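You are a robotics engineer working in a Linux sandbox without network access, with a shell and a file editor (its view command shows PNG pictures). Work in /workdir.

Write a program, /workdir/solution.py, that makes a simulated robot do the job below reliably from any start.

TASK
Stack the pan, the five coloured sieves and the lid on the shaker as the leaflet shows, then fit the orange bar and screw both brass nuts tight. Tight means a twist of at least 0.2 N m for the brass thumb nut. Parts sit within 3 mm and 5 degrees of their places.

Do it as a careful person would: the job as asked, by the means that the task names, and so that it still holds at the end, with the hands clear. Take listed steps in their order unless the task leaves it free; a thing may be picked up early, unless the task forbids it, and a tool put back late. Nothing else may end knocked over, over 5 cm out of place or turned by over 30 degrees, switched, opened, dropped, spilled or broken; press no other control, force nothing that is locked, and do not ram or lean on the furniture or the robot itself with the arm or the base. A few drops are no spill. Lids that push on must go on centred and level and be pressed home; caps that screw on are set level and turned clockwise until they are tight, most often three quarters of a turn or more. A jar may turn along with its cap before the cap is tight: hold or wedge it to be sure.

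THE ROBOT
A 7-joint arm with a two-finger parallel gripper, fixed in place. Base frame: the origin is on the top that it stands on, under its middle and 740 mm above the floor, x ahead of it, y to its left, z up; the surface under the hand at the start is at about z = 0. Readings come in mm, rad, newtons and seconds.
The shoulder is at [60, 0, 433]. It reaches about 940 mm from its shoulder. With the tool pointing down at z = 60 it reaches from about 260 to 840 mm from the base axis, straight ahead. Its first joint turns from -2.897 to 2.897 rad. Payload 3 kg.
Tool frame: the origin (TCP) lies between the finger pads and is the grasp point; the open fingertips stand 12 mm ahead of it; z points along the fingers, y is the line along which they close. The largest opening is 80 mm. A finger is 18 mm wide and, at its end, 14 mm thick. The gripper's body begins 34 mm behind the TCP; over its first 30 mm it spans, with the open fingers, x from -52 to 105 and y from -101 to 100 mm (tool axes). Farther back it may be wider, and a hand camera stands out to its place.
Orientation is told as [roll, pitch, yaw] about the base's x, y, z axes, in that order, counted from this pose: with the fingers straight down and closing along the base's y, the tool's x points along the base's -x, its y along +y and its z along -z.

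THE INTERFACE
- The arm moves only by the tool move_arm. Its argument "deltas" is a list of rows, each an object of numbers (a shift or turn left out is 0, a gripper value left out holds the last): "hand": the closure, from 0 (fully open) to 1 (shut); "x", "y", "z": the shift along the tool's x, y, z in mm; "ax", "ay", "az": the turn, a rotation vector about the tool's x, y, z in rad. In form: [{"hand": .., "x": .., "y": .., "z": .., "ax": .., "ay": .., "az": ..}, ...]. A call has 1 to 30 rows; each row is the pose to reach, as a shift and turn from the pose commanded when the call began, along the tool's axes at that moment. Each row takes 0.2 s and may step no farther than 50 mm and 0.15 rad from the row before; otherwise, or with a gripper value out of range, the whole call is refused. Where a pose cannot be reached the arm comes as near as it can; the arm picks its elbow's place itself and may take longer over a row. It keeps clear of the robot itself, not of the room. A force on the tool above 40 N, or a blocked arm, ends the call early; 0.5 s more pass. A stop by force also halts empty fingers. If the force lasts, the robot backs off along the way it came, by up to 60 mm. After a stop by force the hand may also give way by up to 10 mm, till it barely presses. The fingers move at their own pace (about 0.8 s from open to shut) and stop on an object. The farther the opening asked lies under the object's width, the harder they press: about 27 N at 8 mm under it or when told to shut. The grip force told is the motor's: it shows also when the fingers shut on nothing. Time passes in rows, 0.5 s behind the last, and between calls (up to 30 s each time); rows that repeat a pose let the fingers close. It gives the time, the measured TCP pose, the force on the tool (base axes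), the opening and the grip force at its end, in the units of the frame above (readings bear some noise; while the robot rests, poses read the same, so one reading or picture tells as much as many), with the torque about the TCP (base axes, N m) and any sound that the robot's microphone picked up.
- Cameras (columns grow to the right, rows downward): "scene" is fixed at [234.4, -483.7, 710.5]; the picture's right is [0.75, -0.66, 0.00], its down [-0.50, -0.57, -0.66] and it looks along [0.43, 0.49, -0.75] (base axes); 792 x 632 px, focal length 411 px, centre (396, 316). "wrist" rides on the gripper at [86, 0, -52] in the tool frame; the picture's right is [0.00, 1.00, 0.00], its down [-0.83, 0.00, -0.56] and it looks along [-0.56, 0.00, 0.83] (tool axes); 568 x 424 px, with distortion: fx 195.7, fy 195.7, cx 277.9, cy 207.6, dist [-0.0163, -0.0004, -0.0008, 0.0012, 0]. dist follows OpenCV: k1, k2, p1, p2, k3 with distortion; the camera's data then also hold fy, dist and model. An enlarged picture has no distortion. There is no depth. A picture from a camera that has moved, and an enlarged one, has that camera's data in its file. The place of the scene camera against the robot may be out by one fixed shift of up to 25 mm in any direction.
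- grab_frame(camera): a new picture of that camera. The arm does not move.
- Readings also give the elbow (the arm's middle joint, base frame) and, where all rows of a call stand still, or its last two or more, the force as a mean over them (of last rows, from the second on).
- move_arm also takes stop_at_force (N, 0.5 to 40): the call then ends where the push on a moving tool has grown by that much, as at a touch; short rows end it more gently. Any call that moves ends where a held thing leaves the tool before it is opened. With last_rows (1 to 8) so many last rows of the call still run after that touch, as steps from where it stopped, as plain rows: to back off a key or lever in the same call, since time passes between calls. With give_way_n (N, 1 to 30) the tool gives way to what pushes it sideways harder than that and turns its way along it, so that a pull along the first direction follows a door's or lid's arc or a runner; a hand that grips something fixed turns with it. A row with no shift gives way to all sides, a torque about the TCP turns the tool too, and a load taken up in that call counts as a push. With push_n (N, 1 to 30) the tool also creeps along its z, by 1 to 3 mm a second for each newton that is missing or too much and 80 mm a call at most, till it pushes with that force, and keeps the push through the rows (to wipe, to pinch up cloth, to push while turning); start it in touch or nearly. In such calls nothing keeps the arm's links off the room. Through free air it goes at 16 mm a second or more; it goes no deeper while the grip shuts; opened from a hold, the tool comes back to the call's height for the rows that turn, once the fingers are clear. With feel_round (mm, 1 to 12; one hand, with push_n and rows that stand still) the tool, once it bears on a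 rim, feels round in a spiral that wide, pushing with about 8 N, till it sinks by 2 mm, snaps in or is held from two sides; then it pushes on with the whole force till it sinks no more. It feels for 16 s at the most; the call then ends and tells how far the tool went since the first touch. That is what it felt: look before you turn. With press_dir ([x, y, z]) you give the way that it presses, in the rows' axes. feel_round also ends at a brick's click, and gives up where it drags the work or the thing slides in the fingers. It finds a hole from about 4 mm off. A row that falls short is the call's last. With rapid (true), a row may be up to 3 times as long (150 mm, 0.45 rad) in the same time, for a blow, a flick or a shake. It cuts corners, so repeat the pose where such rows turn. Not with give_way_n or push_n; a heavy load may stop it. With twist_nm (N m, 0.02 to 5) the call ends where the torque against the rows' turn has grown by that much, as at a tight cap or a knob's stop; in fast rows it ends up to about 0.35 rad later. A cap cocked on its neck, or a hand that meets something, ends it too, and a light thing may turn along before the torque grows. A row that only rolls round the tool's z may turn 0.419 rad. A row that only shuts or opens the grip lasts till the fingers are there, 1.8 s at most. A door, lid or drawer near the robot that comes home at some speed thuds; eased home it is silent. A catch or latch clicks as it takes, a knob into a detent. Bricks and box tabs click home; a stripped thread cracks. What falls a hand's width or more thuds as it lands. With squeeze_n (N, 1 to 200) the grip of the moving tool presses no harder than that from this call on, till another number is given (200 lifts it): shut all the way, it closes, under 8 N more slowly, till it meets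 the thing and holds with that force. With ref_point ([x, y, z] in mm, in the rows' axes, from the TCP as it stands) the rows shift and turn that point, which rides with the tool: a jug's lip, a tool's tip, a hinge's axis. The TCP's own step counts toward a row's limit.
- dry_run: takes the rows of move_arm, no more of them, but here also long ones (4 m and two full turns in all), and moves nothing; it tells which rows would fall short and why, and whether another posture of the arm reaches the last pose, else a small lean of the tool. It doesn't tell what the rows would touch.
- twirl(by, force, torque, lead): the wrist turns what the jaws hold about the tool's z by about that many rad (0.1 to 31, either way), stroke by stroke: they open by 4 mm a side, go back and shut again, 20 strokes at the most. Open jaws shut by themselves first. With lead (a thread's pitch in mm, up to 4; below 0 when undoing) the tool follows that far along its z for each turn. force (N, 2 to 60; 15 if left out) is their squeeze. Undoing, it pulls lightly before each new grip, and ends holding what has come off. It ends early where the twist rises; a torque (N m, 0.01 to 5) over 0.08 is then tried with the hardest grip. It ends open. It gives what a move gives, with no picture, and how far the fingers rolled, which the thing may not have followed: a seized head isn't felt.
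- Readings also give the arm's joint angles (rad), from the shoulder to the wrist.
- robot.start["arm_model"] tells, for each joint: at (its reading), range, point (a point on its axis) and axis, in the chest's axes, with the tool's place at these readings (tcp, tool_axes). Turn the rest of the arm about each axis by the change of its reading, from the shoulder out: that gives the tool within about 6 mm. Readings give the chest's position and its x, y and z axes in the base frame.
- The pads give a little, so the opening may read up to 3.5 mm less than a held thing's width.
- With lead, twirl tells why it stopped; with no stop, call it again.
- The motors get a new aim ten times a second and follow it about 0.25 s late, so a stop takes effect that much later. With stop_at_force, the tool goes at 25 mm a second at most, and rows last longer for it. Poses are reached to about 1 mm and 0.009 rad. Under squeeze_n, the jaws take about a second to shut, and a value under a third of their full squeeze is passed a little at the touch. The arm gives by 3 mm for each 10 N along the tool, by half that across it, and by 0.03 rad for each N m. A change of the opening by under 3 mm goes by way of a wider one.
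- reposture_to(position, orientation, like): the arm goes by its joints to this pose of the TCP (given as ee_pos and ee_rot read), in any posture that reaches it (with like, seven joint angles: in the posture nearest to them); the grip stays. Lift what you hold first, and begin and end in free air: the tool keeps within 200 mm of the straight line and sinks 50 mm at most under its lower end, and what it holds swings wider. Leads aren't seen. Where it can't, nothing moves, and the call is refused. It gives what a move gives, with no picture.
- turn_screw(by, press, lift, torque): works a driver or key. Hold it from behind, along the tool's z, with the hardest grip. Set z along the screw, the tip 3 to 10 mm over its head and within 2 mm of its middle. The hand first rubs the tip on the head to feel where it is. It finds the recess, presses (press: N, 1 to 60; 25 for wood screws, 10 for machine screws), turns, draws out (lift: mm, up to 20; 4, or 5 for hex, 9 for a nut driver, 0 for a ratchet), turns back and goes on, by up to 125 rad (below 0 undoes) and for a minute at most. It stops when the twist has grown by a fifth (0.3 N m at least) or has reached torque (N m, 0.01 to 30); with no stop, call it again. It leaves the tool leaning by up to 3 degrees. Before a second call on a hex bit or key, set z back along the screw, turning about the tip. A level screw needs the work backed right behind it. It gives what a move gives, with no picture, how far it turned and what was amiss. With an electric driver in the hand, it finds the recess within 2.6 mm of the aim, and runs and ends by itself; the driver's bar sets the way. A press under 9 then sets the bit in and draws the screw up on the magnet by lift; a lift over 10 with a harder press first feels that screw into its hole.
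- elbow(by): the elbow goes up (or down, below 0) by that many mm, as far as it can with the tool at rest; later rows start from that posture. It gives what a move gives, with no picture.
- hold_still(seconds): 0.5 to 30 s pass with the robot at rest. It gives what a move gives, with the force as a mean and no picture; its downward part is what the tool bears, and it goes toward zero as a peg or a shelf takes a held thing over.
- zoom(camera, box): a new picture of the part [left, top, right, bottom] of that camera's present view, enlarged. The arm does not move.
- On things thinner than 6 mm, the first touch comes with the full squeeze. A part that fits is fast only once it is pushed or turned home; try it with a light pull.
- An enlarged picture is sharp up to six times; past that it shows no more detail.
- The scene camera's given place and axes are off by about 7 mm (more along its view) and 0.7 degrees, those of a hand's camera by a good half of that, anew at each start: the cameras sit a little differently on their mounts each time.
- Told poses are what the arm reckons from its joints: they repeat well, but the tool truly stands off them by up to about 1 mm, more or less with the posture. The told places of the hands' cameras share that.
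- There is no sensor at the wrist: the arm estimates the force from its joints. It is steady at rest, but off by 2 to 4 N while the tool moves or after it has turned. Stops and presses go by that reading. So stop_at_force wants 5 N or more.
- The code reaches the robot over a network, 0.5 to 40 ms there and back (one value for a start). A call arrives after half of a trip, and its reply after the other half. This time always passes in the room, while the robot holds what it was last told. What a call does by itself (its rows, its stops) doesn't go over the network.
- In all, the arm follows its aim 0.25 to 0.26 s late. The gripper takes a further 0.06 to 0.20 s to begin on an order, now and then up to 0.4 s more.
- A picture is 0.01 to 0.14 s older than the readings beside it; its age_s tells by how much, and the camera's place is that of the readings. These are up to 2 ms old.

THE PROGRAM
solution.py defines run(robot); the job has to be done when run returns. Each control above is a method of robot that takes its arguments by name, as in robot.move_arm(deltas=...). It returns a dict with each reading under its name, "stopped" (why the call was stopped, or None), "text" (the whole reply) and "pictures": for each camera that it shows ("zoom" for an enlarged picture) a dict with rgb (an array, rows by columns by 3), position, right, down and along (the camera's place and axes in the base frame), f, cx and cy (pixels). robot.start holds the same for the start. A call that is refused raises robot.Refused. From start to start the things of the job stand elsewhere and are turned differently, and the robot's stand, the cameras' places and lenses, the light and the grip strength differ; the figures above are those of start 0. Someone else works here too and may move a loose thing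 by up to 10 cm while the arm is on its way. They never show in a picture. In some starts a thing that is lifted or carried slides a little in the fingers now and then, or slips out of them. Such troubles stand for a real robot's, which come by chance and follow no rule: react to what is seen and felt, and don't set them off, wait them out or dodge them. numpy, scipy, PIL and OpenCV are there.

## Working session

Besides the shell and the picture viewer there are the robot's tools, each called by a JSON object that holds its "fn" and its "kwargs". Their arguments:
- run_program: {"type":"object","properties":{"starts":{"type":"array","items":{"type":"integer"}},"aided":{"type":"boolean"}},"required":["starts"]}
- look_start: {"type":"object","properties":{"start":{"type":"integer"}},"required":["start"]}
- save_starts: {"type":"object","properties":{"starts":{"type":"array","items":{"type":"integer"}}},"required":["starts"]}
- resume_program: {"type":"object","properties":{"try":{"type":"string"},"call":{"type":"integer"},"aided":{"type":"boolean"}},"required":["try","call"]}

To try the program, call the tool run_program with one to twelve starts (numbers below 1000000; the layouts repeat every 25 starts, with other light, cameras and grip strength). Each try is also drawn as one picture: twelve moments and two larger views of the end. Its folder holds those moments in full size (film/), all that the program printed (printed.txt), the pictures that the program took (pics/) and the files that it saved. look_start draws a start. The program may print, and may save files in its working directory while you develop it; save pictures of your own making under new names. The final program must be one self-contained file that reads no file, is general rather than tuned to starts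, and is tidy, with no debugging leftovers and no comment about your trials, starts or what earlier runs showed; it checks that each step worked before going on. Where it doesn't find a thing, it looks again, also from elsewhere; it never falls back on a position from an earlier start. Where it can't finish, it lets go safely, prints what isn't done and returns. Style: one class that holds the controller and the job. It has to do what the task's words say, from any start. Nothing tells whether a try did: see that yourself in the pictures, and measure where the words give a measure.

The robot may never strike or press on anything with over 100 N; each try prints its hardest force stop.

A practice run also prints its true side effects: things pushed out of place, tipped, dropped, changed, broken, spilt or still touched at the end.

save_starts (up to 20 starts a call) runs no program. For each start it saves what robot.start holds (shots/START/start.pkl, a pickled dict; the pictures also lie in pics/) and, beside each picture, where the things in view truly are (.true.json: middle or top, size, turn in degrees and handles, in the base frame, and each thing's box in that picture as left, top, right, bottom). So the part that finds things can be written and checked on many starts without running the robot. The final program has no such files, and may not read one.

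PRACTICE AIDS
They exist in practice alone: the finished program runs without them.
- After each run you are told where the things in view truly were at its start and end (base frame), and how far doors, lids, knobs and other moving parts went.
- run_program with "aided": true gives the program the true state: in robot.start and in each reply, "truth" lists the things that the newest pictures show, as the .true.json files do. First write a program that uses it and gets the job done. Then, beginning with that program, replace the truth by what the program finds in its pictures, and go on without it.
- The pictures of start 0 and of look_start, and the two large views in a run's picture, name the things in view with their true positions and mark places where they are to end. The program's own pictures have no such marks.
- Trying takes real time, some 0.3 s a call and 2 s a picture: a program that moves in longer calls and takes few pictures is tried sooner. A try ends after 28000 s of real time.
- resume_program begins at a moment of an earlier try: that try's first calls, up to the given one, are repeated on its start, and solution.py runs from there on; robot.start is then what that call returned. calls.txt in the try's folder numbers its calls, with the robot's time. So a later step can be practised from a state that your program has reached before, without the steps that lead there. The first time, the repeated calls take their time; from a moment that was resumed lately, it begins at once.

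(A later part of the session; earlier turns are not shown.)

{"fn": "run_program", "kwargs": {"starts": [2,12,19,18,22,23,24,1]}}

```text
start 2: the program ran to its end; ended at 617 s after 411 calls; force stops 0; side effects: none; picture: runs/030_start2/film.png
truly, at the start (base frame, mm): sieve pan middle [740.0, -318.0, 15.0], turned -134.0 degrees; blue sieve middle [225.0, 31.0, 15.0], turned -63.0 degrees; green sieve middle [609.0, -359.0, 15.0], turned -97.0 degrees; yellow sieve middle [442.0, 24.0, 15.0], turned -169.0 degrees; red sieve middle [307.0, -156.0, 15.0], turned -22.0 degrees; black sieve middle [401.0, 179.0, 15.0], turned 12.0 degrees; sieve lid middle [660.0, -220.0, 14.0], turned 114.0 degrees; clamp bar middle [552.0, -99.0, 6.0], turned -45.0 degrees; brass thumb nut middle [474.0, -351.0, 7.0], turned 106.0 degrees; brass thumb nut middle [569.0, -180.0, 7.0], turned 69.0 degrees
truly, at the end (base frame, mm): sieve pan middle [470.0, -181.0, 51.0], turned -60.0 degrees; blue sieve middle [470.0, -180.0, 75.0], turned -168.0 degrees; green sieve middle [470.0, -180.0, 99.0], turned -173.0 degrees; yellow sieve middle [470.0, -181.0, 123.0], turned 131.0 degrees; red sieve middle [471.0, -180.0, 147.0], turned -83.0 degrees; black sieve middle [471.0, -181.0, 171.0], turned -63.0 degrees; sieve lid middle [470.0, -181.0, 194.0], turned 129.0 degrees; clamp bar middle [471.0, -181.0, 214.0], turned -45.0 degrees; brass thumb nut middle [418.0, -128.0, 227.0], turned 68.0 degrees; brass thumb nut middle [523.0, -233.0, 227.0], turned 152.0 degrees; sieve leaflet middle [710.0, 48.0, 133.0], turned -47.0 degrees; bearing bar middle [737.0, -433.0, 15.0], turned -45.0 degrees

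start 12: the program ran to its end; ended at 96 s after 68 calls; force stops 0; side effects: none; picture: runs/030_start12/film.png
truly, at the start (base frame, mm): sieve pan middle [305.0, 786.0, 15.0], turned 36.0 degrees; blue sieve middle [-45.0, 263.0, 15.0], turned 26.0 degrees; green sieve middle [332.0, 575.0, 15.0], turned -45.0 degrees; yellow sieve middle [316.0, 352.0, 15.0], turned -178.0 degrees; red sieve middle [108.0, 298.0, 15.0], turned 53.0 degrees; black sieve middle [-170.0, 388.0, 15.0], turned 54.0 degrees; sieve lid middle [219.0, 677.0, 14.0], turned 18.0 degrees; clamp bar middle [48.0, 528.0, 6.0], turned 26.0 degrees; brass thumb nut middle [457.0, 462.0, 7.0], turned 45.0 degrees; brass thumb nut middle [476.0, 601.0, 7.0], turned 116.0 degrees
truly, at the end (base frame, mm): sieve pan middle [287.0, 837.0, 15.0], turned 38.0 degrees; blue sieve middle [-45.0, 263.0, 15.0], turned 26.0 degrees; green sieve middle [332.0, 575.0, 15.0], turned -45.0 degrees; yellow sieve middle [316.0, 352.0, 15.0], turned -178.0 degrees; red sieve middle [108.0, 298.0, 15.0], turned 53.0 degrees; black sieve middle [-170.0, 388.0, 15.0], turned 54.0 degrees; sieve lid middle [219.0, 677.0, 14.0], turned 18.0 degrees; clamp bar middle [48.0, 528.0, 6.0], turned 26.0 degrees; brass thumb nut middle [457.0, 462.0, 7.0], turned 45.0 degrees; brass thumb nut middle [476.0, 601.0, 7.0], turned 116.0 degrees

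start 19: the program ran to its end; ended at 682 s after 471 calls; force stops 0; side effects: none; picture: runs/030_start19/film.png
truly, at the start (base frame, mm): sieve pan middle [780.0, -347.0, 15.0], turned -48.0 degrees; blue sieve middle [248.0, -24.0, 15.0], turned -62.0 degrees; green sieve middle [421.0, -413.0, 15.0], turned -117.0 degrees; yellow sieve middle [479.0, -57.0, 15.0], turned -19.0 degrees; red sieve middle [305.0, -283.0, 15.0], turned 169.0 degrees; black sieve middle [351.0, 44.0, 15.0], turned -32.0 degrees; sieve lid middle [711.0, -242.0, 14.0], turned -75.0 degrees; clamp bar middle [468.0, -287.0, 6.0], turned 133.0 degrees; brass thumb nut middle [607.0, -468.0, 7.0], turned -156.0 degrees; brass thumb nut middle [638.0, -413.0, 7.0], turned 12.0 degrees; yellow t-shirt middle [277.0, 234.0, 35.0], its own corners (two of the hem, then the upper outer ends) [[337.0, 288.0, 2.0], [296.0, 221.0, 1.0], [195.0, 292.0, 1.0], [371.0, 225.0, 3.0]], the middle of its top edge [174.0, 206.0, 2.0], 17% lying open
truly, at the end (base frame, mm): sieve pan middle [506.0, -216.0, 51.0], turned 26.0 degrees; blue sieve middle [505.0, -216.0, 75.0], turned -49.0 degrees; green sieve middle [506.0, -216.0, 99.0], turned -87.0 degrees; yellow sieve middle [506.0, -215.0, 123.0], turned 43.0 degrees; red sieve middle [506.0, -216.0, 147.0], turned 169.0 degrees; black sieve middle [506.0, -216.0, 171.0], turned 176.0 degrees; sieve lid middle [506.0, -215.0, 194.0], turned -76.0 degrees; clamp bar middle [506.0, -216.0, 214.0], turned 135.0 degrees; brass thumb nut middle [558.0, -268.0, 227.0], turned -171.0 degrees; brass thumb nut middle [453.0, -163.0, 227.0], turned 17.0 degrees; sieve leaflet middle [751.0, -42.0, 133.0], turned -46.0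 degrees; bearing bar middle [772.0, -468.0, 15.0], turned -45.0 degrees

start 18: the program ran to its end; ended at 694 s after 510 calls; force stops 3, the hardest at 40 N; side effects: none; picture: runs/030_start18/film.png
truly, at the start (base frame, mm): sieve pan middle [741.0, 333.0, 15.0], turned 144.0 degrees; blue sieve middle [277.0, 144.0, 15.0], turned -51.0 degrees; green sieve middle [637.0, -4.0, 15.0], turned -62.0 degrees; yellow sieve middle [340.0, 340.0, 15.0], turned -140.0 degrees; red sieve middle [484.0, 35.0, 15.0], turned 163.0 degrees; black sieve middle [160.0, 388.0, 15.0], turned -24.0 degrees; sieve lid middle [650.0, 211.0, 14.0], turned -177.0 degrees; clamp bar middle [577.0, 342.0, 6.0], turned 174.0 degrees; brass thumb nut middle [610.0, 113.0, 7.0], turned 162.0 degrees; brass thumb nut middle [758.0, 69.0, 7.0], turned -175.0 degrees; sieve leaflet middle [505.0, 532.0, 133.0], turned 0.0 degrees
truly, at the end (base frame, mm): sieve pan middle [461.0, 205.0, 51.0], turned -140.0 degrees; blue sieve middle [461.0, 205.0, 75.0], turned 159.0 degrees; green sieve middle [460.0, 205.0, 99.0], turned -46.0 degrees; yellow sieve middle [460.0, 205.0, 123.0], turned -32.0 degrees; red sieve middle [460.0, 205.0, 147.0], turned 161.0 degrees; black sieve middle [460.0, 204.0, 171.0], turned -53.0 degrees; sieve lid middle [461.0, 205.0, 194.0], turned 140.0 degrees; clamp bar middle [460.0, 205.0, 214.0], turned 180.0 degrees; brass thumb nut middle [386.0, 205.0, 227.0], turned 143.0 degrees; brass thumb nut middle [534.0, 205.0, 227.0], turned 178.0 degrees; sieve leaflet middle [505.0, 532.0, 133.0], turned 0.0 degrees; bearing bar middle [827.0, 215.0, 15.0], turned 0.0 degrees

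start 22: the program ran to its end; ended at 540 s after 379 calls; force stops 0; side effects: none; picture: runs/030_start22/film.png
truly, at the start (base frame, mm): sieve pan middle [569.0, -538.0, 15.0], turned -164.0 degrees; blue sieve middle [475.0, -16.0, 15.0], turned -25.0 degrees; green sieve middle [619.0, -390.0, 15.0], turned -45.0 degrees; yellow sieve middle [626.0, -117.0, 15.0], turned 143.0 degrees; red sieve middle [318.0, -143.0, 15.0], turned -105.0 degrees; black sieve middle [342.0, 154.0, 15.0], turned -177.0 degrees; sieve lid middle [678.0, -297.0, 14.0], turned -35.0 degrees; clamp bar middle [496.0, -386.0, 6.0], turned -49.0 degrees; brass thumb nut middle [733.0, -362.0, 7.0], turned -33.0 degrees; brass thumb nut middle [739.0, -187.0, 7.0], turned -56.0 degrees; sieve leaflet middle [744.0, 20.0, 133.0], turned -44.0 degrees
truly, at the end (base frame, mm): sieve pan middle [470.0, -181.0, 51.0], turned -59.0 degrees; blue sieve middle [470.0, -180.0, 75.0], turned 52.0 degrees; green sieve middle [470.0, -180.0, 99.0], turned -61.0 degrees; yellow sieve middle [469.0, -181.0, 123.0], turned 114.0 degrees; red sieve middle [470.0, -181.0, 147.0], turned -120.0 degrees; black sieve middle [470.0, -180.0, 171.0], turned 107.0 degrees; sieve lid middle [470.0, -181.0, 194.0], turned -80.0 degrees; clamp bar middle [470.0, -180.0, 214.0], turned -45.0 degrees; brass thumb nut middle [523.0, -233.0, 227.0], turned -59.0 degrees; brass thumb nut middle [418.0, -128.0, 227.0], turned -81.0 degrees; sieve leaflet middle [744.0, 20.0, 133.0], turned -44.0 degrees; bearing bar middle [737.0, -433.0, 15.0], turned -45.0 degrees

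start 23: the program ran to its end; ended at 95 s after 68 calls; force stops 0; side effects: none; picture: runs/030_start23/film.png
truly, at the start (base frame, mm): sieve pan middle [293.0, 775.0, 15.0], turned -124.0 degrees; blue sieve middle [-96.0, 303.0, 15.0], turned 30.0 degrees; green sieve middle [346.0, 459.0, 15.0], turned 7.0 degrees; yellow sieve middle [3.0, 468.0, 15.0], turned -136.0 degrees; red sieve middle [69.0, 343.0, 15.0], turned 42.0 degrees; black sieve middle [310.0, 326.0, 15.0], turned 143.0 degrees; sieve lid middle [454.0, 548.0, 14.0], turned 20.0 degrees; clamp bar middle [144.0, 621.0, 6.0], turned -133.0 degrees; brass thumb nut middle [398.0, 659.0, 7.0], turned -134.0 degrees; brass thumb nut middle [290.0, 651.0, 7.0], turned -5.0 degrees; sieve leaflet middle [-23.0, 735.0, 133.0], turned 39.0 degrees
truly, at the end (base frame, mm): sieve pan middle [240.0, 860.0, 15.0], turned -117.0 degrees; blue sieve middle [-96.0, 303.0, 15.0], turned 30.0 degrees; green sieve middle [346.0, 459.0, 15.0], turned 7.0 degrees; yellow sieve middle [3.0, 468.0, 15.0], turned -136.0 degrees; red sieve middle [69.0, 343.0, 15.0], turned 42.0 degrees; black sieve middle [310.0, 326.0, 15.0], turned 143.0 degrees; sieve lid middle [454.0, 548.0, 14.0], turned 20.0 degrees; clamp bar middle [144.0, 621.0, 6.0], turned -133.0 degrees; brass thumb nut middle [398.0, 659.0, 7.0], turned -134.0 degrees; brass thumb nut middle [290.0, 651.0, 7.0], turned -5.0 degrees

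start 24: the program ran to its end; ended at 531 s after 375 calls; force stops 0; side effects: none; picture: runs/030_start24/film.png
truly, at the start (base frame, mm): sieve pan middle [829.0, -253.0, 15.0], turned -155.0 degrees; blue sieve middle [300.0, -291.0, 15.0], turned 28.0 degrees; green sieve middle [623.0, -389.0, 15.0], turned 138.0 degrees; yellow sieve middle [432.0, -342.0, 15.0], turned 37.0 degrees; red sieve middle [384.0, -43.0, 15.0], turned -55.0 degrees; black sieve middle [328.0, 70.0, 15.0], turned 114.0 degrees; sieve lid middle [699.0, -304.0, 14.0], turned -22.0 degrees; clamp bar middle [569.0, -92.0, 6.0], turned 165.0 degrees; brass thumb nut middle [577.0, -454.0, 7.0], turned -88.0 degrees; brass thumb nut middle [534.0, -424.0, 7.0], turned -30.0 degrees
truly, at the end (base frame, mm): sieve pan middle [506.0, -216.0, 51.0], turned -110.0 degrees; blue sieve middle [506.0, -216.0, 75.0], turned 72.0 degrees; green sieve middle [505.0, -216.0, 99.0], turned 33.0 degrees; yellow sieve middle [506.0, -216.0, 123.0], turned 38.0 degrees; red sieve middle [506.0, -216.0, 147.0], turned -85.0 degrees; black sieve middle [506.0, -216.0, 171.0], turned -35.0 degrees; sieve lid middle [507.0, -216.0, 194.0], turned -7.0 degrees; clamp bar middle [506.0, -216.0, 214.0], turned 135.0 degrees; brass thumb nut middle [558.0, -268.0, 227.0], turned -111.0 degrees; brass thumb nut middle [453.0, -163.0, 227.0], turned 9.0 degrees; bearing bar middle [772.0, -468.0, 15.0], turned -45.0 degrees; sieve leaflet middle [714.0, 60.0, 133.0], turned -41.0 degrees

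start 1: the program ran to its end; ended at 545 s after 381 calls; force stops 0; side effects: none; picture: runs/030_start1/film.png
truly, at the start (base frame, mm): sieve pan middle [745.0, 299.0, 15.0], turned 146.0 degrees; blue sieve middle [270.0, 64.0, 15.0], turned -22.0 degrees; green sieve middle [601.0, 167.0, 15.0], turned 74.0 degrees; yellow sieve middle [465.0, 68.0, 15.0], turned -18.0 degrees; red sieve middle [284.0, 285.0, 15.0], turned -4.0 degrees; black sieve middle [148.0, 306.0, 15.0], turned 172.0 degrees; sieve lid middle [618.0, 329.0, 14.0], turned 59.0 degrees; clamp bar middle [453.0, 366.0, 6.0], turned -15.0 degrees; brass thumb nut middle [742.0, 96.0, 7.0], turned 76.0 degrees; brass thumb nut middle [613.0, 78.0, 7.0], turned -135.0 degrees; sieve leaflet middle [464.0, 540.0, 133.0], turned -4.0 degrees
truly, at the end (base frame, mm): sieve pan middle [460.0, 205.0, 51.0], turned -139.0 degrees; blue sieve middle [460.0, 205.0, 75.0], turned -142.0 degrees; green sieve middle [460.0, 205.0, 99.0], turned 103.0 degrees; yellow sieve middle [461.0, 205.0, 123.0], turned -20.0 degrees; red sieve middle [460.0, 205.0, 147.0], turned -34.0 degrees; black sieve middle [460.0, 205.0, 171.0], turned 96.0 degrees; sieve lid middle [461.0, 205.0, 194.0], turned 74.0 degrees; clamp bar middle [460.0, 204.0, 214.0], turned 0.0 degrees; brass thumb nut middle [386.0, 205.0, 227.0], turned 83.0 degrees; brass thumb nut middle [534.0, 205.0, 227.0], turned -174.0 degrees; sieve leaflet middle [464.0, 540.0, 133.0], turned -4.0 degrees; bearing bar middle [827.0, 215.0, 15.0], turned 0.0 degrees
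```

```bash
cd /workdir/dev && cat st.sh && ./st.sh 030; wc -l s*.py
```

```text
#!/bin/bash
# summary of a run
cd /workdir/runs; for d in $(ls -d $1_* | sort -t t -k3 -n); do echo "== $d"; grep 'PRINT\|CRASH\|END' $d/out.txt | cut -c1-150; echo "   strokes" $(grep '  stroke ' $d/out.txt | awk '{print $4}'); done
== 030_start1
 545.1 PRINT The stack is built and clamped.
 545.1 END grip 36.4 real 646 shaker [460.37 204.89] -0.0
   strokes 0.42+ 0.34+
== 030_start2
 616.6 PRINT The stack is built and clamped.
 616.6 END grip 20.4 real 707 shaker [ 470.49 -180.52] -45.0
   strokes 0.44+ 0.38+
== 030_start12
  50.4 PRINT Setback: the pan isn't where it was seen
  60.9 PRINT Setback: the hand can't get at the pan
  72.8 PRINT Setback: the hand can't get at the pan
  84.7 PRINT Setback: the hand can't get at the pan
  95.9 PRINT Setback: the hand can't get at the pan
  95.9 CRASH Traceback (most recent call last):
  95.9 END grip 0 real 210 shaker [180.04 470.05] 45.1
   strokes
== 030_start18
 148.1 PRINT Setback: the hand met something on its way to the yellow
 329.6 PRINT Setback: the nut slipped out of the fingers
 694.3 PRINT The stack is built and clamped.
 694.3 END grip 21.5 real 727 shaker [460.32 205.43] -0.0
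   strokes 0.30- 0.29+ 0.25+ 0.19+ 0.30+ 0.36+
== 030_start19
 215.9 PRINT Setback: the black slipped out of the fingers
 277.2 PRINT Setback: the lid slipped out of the fingers
 682.0 PRINT The stack is built and clamped.
 682.0 END grip 29.8 real 751 shaker [ 505.88 -215.85] -45.1
   strokes 0.38+ 0.24+ 0.19+ 0.56+
== 030_start22
 540.1 PRINT The stack is built and clamped.
 540.1 END grip 42.2 real 643 shaker [ 470.09 -180.34] -44.9
   strokes 0.43+ 0.39+
== 030_start23
  51.0 PRINT Setback: the pan isn't where it was seen
  60.6 PRINT Setback: the hand can't get at the pan
  72.1 PRINT Setback: the hand can't get at the pan
  83.2 PRINT Setback: the hand can't get at the pan
  95.1 PRINT Setback: the hand can't get at the pan
  95.1 CRASH Traceback (most recent call last):
  95.1 END grip 0 real 198 shaker [180.37 470.2 ] 45.0
   strokes
== 030_start24
 530.9 PRINT The stack is built and clamped.
 530.9 END grip 44.3 real 601 shaker [ 505.45 -216.02] -45.0
   strokes 0.35+ 0.49+
   255 s0_head.py
   441 s1_vision.py
   139 s2_arm.py
   663 s3_job.py
   544 s3_v026.py
     9 show.py
  1498 sv.py
  3549 total
```

```bash
cd /workdir/dev && cat s0_head.py s2_arm.py
```

```text
"""Builds the sieve stack on the shaker and clamps it with the bar and the two nuts.

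Lengths are in mm and angles in rad. A pose is a 4 x 4 matrix in the base frame. A part's own
frame has its origin in the middle of its foot, with z pointing up through it.
"""
import itertools
from collections import Counter
from contextlib import suppress
from types import SimpleNamespace

import cv2
import numpy as np
from scipy.sparse.csgraph import dijkstra
from scipy.spatial.distance import cdist
from scipy.spatial.transform import Rotation

# ------------------------------------------------------------------------------------- the kit

STACK = ("pan", "blue", "green", "yellow", "red", "black", "lid")  # as on the leaflet, bottom up
SEAT_Z = 36.0        # top of the shaker's mat
NEST_PITCH = 24.0    # height that each nested sieve adds
ROD_X = 74.0         # each rod's distance from the shaker's middle
BAR_Z = 208.0        # the rods' shoulders
NUT_Z = 220.0        # top of the fitted bar
STUD_TOP = 237.0
THREAD_START = 227.5  # a nut slips down the stud this far before its thread takes
THREAD_PITCH = 1.25
NUT_TORQUE = 0.2     # N m
LEAFLET_WIDTH, LEAFLET_HEIGHT, LEAFLET_LEAN = 420.0, 297.0, 0.47
LEAST_QUALITY = 0.55  # share of a shape's outline that must lie on edges for it to count as seen
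MAP_STEP = 4

# Each part's usual hue (degrees), saturation and brightness.
COLOURS = {"pan": (0, 0, 140), "blue": (226, 0.54, 150), "green": (126, 0.42, 140),
           "yellow": (46, 0.6, 190), "red": (4, 0.58, 160), "black": (30, 0.04, 54),
           "lid": (0, 0, 65), "bar": (19, 0.63, 200), "nut": (37, 0.78, 160)}

# The solid: tubes (inner radius, outer radius, bottom, top) and boxes (half x, half y, top).
# Its clear edges: circles, holes and the underside's circles (x, radius, z), frames (half x,
# half y, z) and the flanks of posts (x, radius, bottom, top); face is the height of the clearest.
# paint: circles along which its colour shows. grips: where the fingertips go (x, y, z); there the
# part is width thick and the fingers open to gape. overlap: how far it sinks into its seat.
SHAPES = {
    "sieve": dict(
        half=(39, 39), height=30, face=30,
        tubes=[(0, 34, 0, 1), (36, 38.8, 6, 7.8), (36.5, 37.7, 1, 29)],
        circles=[(0, 38.85, 29.45), (0, 36.2, 29.45), (0, 39.25, 7.8), (0, 38, 8.3),
                 (0, 36.25, 19.8)],
        paint=[(0, 37.5, 30), (0, 36.2, 24.5)],
        grips=[(0, 37, 15), (0, -37, 15)], width=3, gape=22, overlap=6),
    "lid": dict(
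        half=(39, 39), height=27, face=9,
        tubes=[(0, 34, 0, 6), (0, 38.5, 6, 8.6), (0, 11.5, 9, 26.5)],
        circles=[(0, 38.7, 8.7), (0, 11.7, 26.7), (0, 11.9, 8.85)],
        paint=[(0, 6, 27)],
        grips=[(0, 0, 12)], width=23.5, gape=40, overlap=6),
    "nut": dict(
        half=(13.5, 13.5), height=14, face=14,
        tubes=[(4.3, 7.8, 0, 4), (4.3, 12.3, 4, 14)],
        circles=[(0, 12.44, 14), (0, 13.1, 4.7)], holes=[(0, 4.14, 14)],
        underside=[(0, 4.14, 0), (0, 7.95, 0), (0, 12.44, 4), (0, 13.1, 13.3)],
        paint=[(0, 8.5, 14), (0, 13, 9), (0, 10.5, 4)],
        grips=[(0, 0, 2.5)], width=25.5, gape=37, overlap=STUD_TOP - THREAD_START),
    "bar": dict(
        half=(90, 12), height=12, face=12,
        boxes=[(90, 12, 12)], frames=[(90, 12, 0), (90, 12, 12)],
        circles=[], holes=[(x, 4.65, 12) for x in (-ROD_X, ROD_X)],
        paint=[(x, 7, 12) for x in (-50, 0, 50)],
        grips=[(x, 0, 2.5) for x in (0, -30, 30)],
        width=24, gape=35, overlap=STUD_TOP - BAR_Z),
    "shaker": dict(
        boxes=[(87.5, 45.5, 34.5)], tubes=[(36.3, 40.7, 35, 40.5)], frames=[(88, 46, 35)],
        circles=[(0, 41.05, 41), (0, 36.1, 41)] + [
            (x, radius, z) for x in (-ROD_X, ROD_X) for radius, z in ((7, BAR_Z), (3, STUD_TOP))],
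        posts=[(x, radius, bottom, top) for x in (-ROD_X, ROD_X)
               for radius, bottom, top in ((6.95, 150, 203), (3.97, 214, 234))]),
}

# ------------------------------------------------------------------------------------ geometry


def shift(x=0.0, y=0.0, z=0.0):
    pose = np.eye(4)
    pose[:3, 3] = x, y, z
    return pose


def turn(x=0.0, y=0.0, z=0.0):
    """The pose that turns by this rotation vector."""
    pose = np.eye(4)
    pose[:3, :3] = cv2.Rodrigues(np.array([x, y, z], float))[0]
    return pose


FINGERS_DOWN = turn(y=np.pi)
inverse = np.linalg.inv


def apply(pose, points):
    return np.asarray(points) @ pose[:3, :3].T + pose[:3, 3]


def unit(vectors):
    return vectors / (np.linalg.norm(vectors, axis=-1, keepdims=True) + 1e-12)


def nudged(pose, step):
    """The pose after a shift and a turn (six numbers) along its own axes."""
    return pose @ shift(*step[:3]) @ turn(*step[3:])


def step_between(start, end):
    """The six numbers that nudge one pose into the other."""
    change = inverse(start) @ end
    return np.r_[change[:3, 3], Rotation.from_matrix(change[:3, :3]).as_rotvec()]


def distance(pose, other):
    return np.linalg.norm(pose[:3, 3] - other[:3, 3])


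def tilt_of(pose):
    return np.arccos(np.clip(pose[2, 2], -1, 1))


def yaw_of(pose):
    return np.arctan2(pose[1, 0] - pose[0, 1], pose[0, 0] + pose[1, 1])


def levelled(pose, z):
    """The pose set upright at this height."""
    return shift(pose[0, 3], pose[1, 3], z) @ turn(z=yaw_of(pose))


def ring(radius, z, count, x=0.0):
    angles = np.arange(count) * 2 * np.pi / count
    return np.c_[x + radius * np.cos(angles), radius * np.sin(angles), np.full(count, z)]


def lattice(*axes):
    """Every combination of the values given for each axis, as rows."""
    return np.stack(np.meshgrid(*axes, indexing="ij"), -1).reshape(-1, len(axes)).astype(float)


def span(half, step):
    """Values from -half to half, zero among them, at most step apart."""
    return np.linspace(-half, half, 2 * int(np.ceil(half / step)) + 1)


def balls_at(points, radius):
    return np.c_[points, np.full(len(points), radius)]


# --------------------------------------------------------------------------------------- parts


# How a part may rest on a surface. Only the nut is apt to tumble.
UPRIGHT = np.eye(4)
ON_ITS_SIDE = shift(z=13.5) @ turn(y=np.pi / 2) @ shift(z=-9)
UPSIDE_DOWN = shift(z=14) @ turn(y=np.pi)
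HOVER = 50.0  # how far above a part the hand stops to look at it
LEANS = (0, 0.15, -0.15, 0.3, -0.3, 0.45, -0.42, 0.6, 0.8)  # any more, and the hand meets the bench


def form_of(name):
    return name if name in SHAPES else "sieve"


def make_part(name, pose, doubt=0.0, rest=UPRIGHT):
    return SimpleNamespace(name=name, shape=SHAPES[form_of(name)], pose=pose, doubt=doubt,
                           rest=rest)


def footing(part):
    """The pose of the surface that a part rests on."""
    return part.pose @ inverse(part.rest)


def is_round(shape):
    return "frames" not in shape


def same_looks(shape, rest=UPRIGHT):
    """The turns about the vertical after which a resting shape takes up the same room."""
    count = 24 if is_round(shape) and abs(rest[2, 2]) > 0.5 else 2
    return [turn(z=2 * np.pi * i / count) for i in range(count)]


def leeway(shape, sideways, upward, tilt):
    """How far each of the six numbers of a shape's pose may be off."""
    yaw = 1e-3 if is_round(shape) else sideways / 70
    return np.array([sideways, sideways, upward, tilt, tilt, yaw])


def sits_at(pose, target, play=2.5):
    """Whether a measured pose, if there is one, is the target's, to within play in height."""
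    if pose is None:
        return False
    x, y, z = apply(inverse(target.pose), pose[:3, 3])
    return np.hypot(x, y) < 2.8 and abs(z) + tilt_of(pose) * target.shape["half"][0] < play


def covers(part, point, margin):
    """Whether a point lies over or under a part."""
    (x, y, _), (length, width) = apply(inverse(part.pose), point), part.shape["half"]
    return np.hypot(max(abs(x) - length + width, 0), y) < width + margin


def distinct(sightings):
    """The least doubtful sighting of each part. What looks like a nut on the bar is its hole."""
    parts = []
    for part in sorted(sightings, key=lambda sighting: (sighting.name == "nut", sighting.doubt)):
        if not any(covers(other, part.pose[:3, 3], 9) for other in parts):
            parts.append(part)
    return parts


def fingertips_at(x, y, z, lean=0.0):
    """The tool pose, leaning about the line that the fingers close along, with their tips at z."""
    return shift(x, y, z + 12 * np.cos(lean) + 9 * abs(np.sin(lean))) @ FINGERS_DOWN @ turn(y=lean)


def approaches(part, places, cost):
    """The ways of bringing the fingertips down to some places at a part; squarely costs least."""
    base, ways = footing(part), []
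    tips = lattice([-9, 9], np.array([-1, 1]) * (part.shape["gape"] / 2 + 14), 12)
    for place, lean in itertools.product(places, LEANS):
        hover, work = (base @ place @ fingertips_at(0, 0, z, lean) for z in (HOVER, 0))
        if apply(work, tips)[:, 2].min() > 1:
            slant = tilt_of(inverse(part.pose) @ work @ FINGERS_DOWN)
            ways.append((cost + 60 * slant, [hover, work]))
    return ways


def bulk(part):
    """A part's upper faces as balls (x, y, z, radius)."""
    shape = part.shape
    points = [lattice(span(x - 2, 12), span(y - 2, 25), top - 2)
              for x, y, top in shape.get("boxes", ())]
    points += [ring(outer - 2, top - 2, int(8 + outer / 2.5))
               for _, outer, _, top in shape.get("tubes", ())[-2:]]
    points.append(ring(shape["half"][1] / 2, 2, 6))
    return balls_at(apply(part.pose, np.concatenate(points)), 2.5)


def shaker_bulk(pose):
    """The shaker's base with its knob (either way round) and feet, its rods and its studs, as balls."""
    balls = np.concatenate([
        lattice(span(87, 10), span(45, 15), SEAT_Z - 8, 8), [(60, -52, 17, 9), (-60, 52, 17, 9)],
        lattice([-104, 104], span(6, 6), 0, 7),
        lattice([-ROD_X, ROD_X], 0, np.arange(BAR_Z - 4, SEAT_Z, -6), 7.5),
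        lattice([-ROD_X, ROD_X], 0, np.arange(STUD_TOP - 3, BAR_Z, -5), 4.5)])
    return np.c_[apply(pose, balls[:, :3]), balls[:, 3]]


# ------------------------------------------------------------------------------------- the arm

SHOULDER = np.array([60.0, 0.0, 433.0])
# Each link's offset along x, its offset along z and the sine of its twist.
LINKS = [(0, 0, 0), (0, 0, -1), (0, 316, 1), (82.5, 0, 1), (-82.5, 384, -1), (0, 0, 1),
         (88, 207, 1)]
JOINT_SIGNS = np.array([1, 1, 1, -1, 1, -1, 1])
JOINT_ZEROS = np.array([0, 0, 0, 0, 0, np.pi, np.pi])
JOINT_LOW = np.array([-2.78, -1.65, -2.78, 0.62, -2.78, -0.50, -3.55])
JOINT_HIGH = np.array([2.78, 1.65, 2.78, 2.99, 2.78, 3.05, 1.98])

# The arm's bulk: (link, low corner, high corner, rounding of the edges along z).
ARM_BLOCKS = [
    (6, (-22, -102, -100), (22, 102, -34), 8),     # gripper body
    (6, (-52, -17, -92), (-20, 17, -38), 0),       # its plug
    (6, (70, -13, -76), (105, 13, -36), 0),        # camera
    (6, (20, -6, -104), (75, 6, -56), 0),          # its bracket
    (6, (-44, -44, -290), (44, 44, -100), 44),     # flange
    (6, (-32, -90, -145), (32, 0, -100), 8),
    (6, (-8, 0, -128), (8, 104, -100), 0),
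    (5, (-53, -55, -130), (53, 55, 61), 53),       # wrist
    (5, (0, -55, -49), (64, 74, 56), 0),
    (4, (-48, 39, -170), (48, 131, 6), 30),        # forearm
    (4, (-62, -62, -330), (62, 82, -150), 62),
    (3, (-64, -64, -120), (64, 64, 120), 64),      # elbow
]
# The robot's own plate, column and post, as balls (x, y, z, radius).
STAND = np.concatenate([
    lattice([-190, 135], np.arange(-140, 231, 10), 95, 7),
    lattice(np.arange(-190, 136, 10), [-140, 230], 95, 7),
    lattice(60, 0, np.arange(130, 420, 30), 75),
    lattice(-145, 185, np.arange(120, 900, 40), 40)])


def finger_blocks(opening):
    """The fingers' bulk, listed like the arm's."""
    blocks = []
    for thickness, back, front in ((15, -6, 12), (24, -34, -6)):
        near, far = opening / 2, opening / 2 + thickness
        blocks += [(6, (-10, near, back), (10, far, front), 0),
                   (6, (-10, -far, back), (10, -near, front), 0)]
    return blocks


def link_pose(index, angle):
    along_x, along_z, sin_twist = LINKS[index]
    cos_twist, cos, sin = 1 - abs(sin_twist), np.cos(angle), np.sin(angle)
    pose = np.zeros(np.shape(angle) + (4, 4))
    pose[..., 0, 0], pose[..., 0, 1] = cos, -sin
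    pose[..., 1, 0], pose[..., 1, 1] = sin * cos_twist, cos * cos_twist
    pose[..., 2, 0], pose[..., 2, 1] = sin * sin_twist, cos * sin_twist
    pose[..., 2] = 0, -sin_twist, cos_twist, 0
    pose[..., 3] = along_x, -along_z * sin_twist, along_z * cos_twist, 1
    return pose


def link_poses(joints):
    """The poses of the seven links (the last is the tool's), for one posture or many."""
    angles = JOINT_SIGNS * joints + JOINT_ZEROS
    poses = [shift(*SHOULDER)]
    for index in range(7):
        poses.append(poses[-1] @ link_pose(index, angles[..., index]))
    return np.array(poses[1:])


def within_range(joints):
    return bool(((joints > JOINT_LOW) & (joints < JOINT_HIGH)).all())


def postures(tool, swing):
    """The elbow-up postures that reach a tool pose with the wrist swung so far round the tool."""
    shoulder = apply(inverse(tool), SHOULDER)
    t7 = swing - np.arctan2(-shoulder[1], -shoulder[0])
    wrist = tool @ inverse(link_pose(6, t7))
    x, y, z = apply(inverse(wrist), SHOULDER)
    upper, crank, fore = LINKS[2][1], LINKS[3][0], LINKS[4][1]
    a, b = np.hypot(upper, crank), np.hypot(fore, crank)
    cos_elbow = (a * a + b * b - x * x - y * y - z * z) / (2 * a * b)
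    if abs(cos_elbow) > 1:
        return []
    t4 = np.arccos(cos_elbow) - np.pi - np.arctan(crank / upper) - np.arctan(crank / fore)
    sin_wrist = (crank * np.sin(t4) - upper * np.cos(t4) - fore) / np.hypot(x, y)
    if abs(sin_wrist) > 1:
        return []
    found, middle = [], (JOINT_LOW + JOINT_HIGH) / 2
    for bend in (np.arcsin(sin_wrist), np.pi - np.arcsin(sin_wrist)):
        t6 = bend - np.arctan2(y, x)
        t5 = np.arctan2(z, x * np.cos(t6) - y * np.sin(t6))
        arm = wrist @ inverse(link_pose(3, t4) @ link_pose(4, t5) @ link_pose(5, t6))
        for side in (1, -1):
            angles = [np.arctan2(side * arm[1, 2], side * arm[0, 2]), side * tilt_of(arm),
                      np.arctan2(side * arm[2, 1], -side * arm[2, 0]), t4, t5, t6, t7]
            joints = (angles - JOINT_ZEROS) * JOINT_SIGNS
            joints = (joints - middle + np.pi) % (2 * np.pi) - np.pi + middle
            if within_range(joints) and max(abs(joints[[2, 4]])) < 1.4:
                found.append(joints)
    return found


def follow(joints, goal):
    """The postures that the arm passes when its tool goes straight to the goal."""
    start = link_poses(joints)[6]
    step, passed = step_between(start, goal), []
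    count = int(np.linalg.norm(step[:3]) / 15 + np.linalg.norm(step[3:]) / 0.1) + 1
    for share in np.r_[np.arange(1, count + 1) / count, 1]:
        links, aim = link_poses(joints), nudged(start, share * step)
        axes, places = links[:, :3, 2], links[:, :3, 3] / 1000
        jacobian = np.c_[np.cross(axes, places[6] - places), axes].T * JOINT_SIGNS
        error = step_between(links[6], aim).reshape(2, 3) @ links[6, :3, :3].T / [[1000], [1]]
        joints = joints + np.linalg.pinv(jacobian) @ error.ravel()
        passed.append(joints)
    return passed


def make_body(opening, load=None):
    """The fingers' and the arm's blocks as arrays; load is the part in the hand."""
    blocks = [(*block, np.eye(4)) for block in finger_blocks(opening) + ARM_BLOCKS]
    if load is not None:
        (x, y), height = load.shape["half"], load.shape["height"]
        blocks.append((6, (-x, -y, 0), (x, y, height), y * is_round(load.shape), load.pose))
    links, low, high, rounding, poses = map(np.array, zip(*blocks))
    return SimpleNamespace(links=links, half=(high - low) / 2, rounding=rounding[:, None],
                           poses=poses @ [shift(*middle) for middle in (low + high) / 2])


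def clearances(body, joints, balls, floor):
    """Each block's distance from the nearest ball (x, y, z, radius) or from the floor."""
    poses = link_poses(joints)[body.links] @ body.poses
    local = poses[:, :3, :3].transpose(0, 2, 1) @ (balls[:, :3].T - poses[:, :3, 3:])
    x, y, z = (abs(local) - body.half[..., None]).transpose(1, 0, 2)

    def past_corner(a, b):
        return np.sqrt(a.clip(0) ** 2 + b.clip(0) ** 2) + np.maximum(a, b).clip(None, 0)

    gaps = past_corner(past_corner(x + body.rounding, y + body.rounding) - body.rounding, z)
    lowest = poses[:, 2, 3] - (abs(poses[:, 2, :3]) * body.half).sum(1)
    return np.minimum((gaps - balls[:, 3]).min(1), lowest - floor)
```

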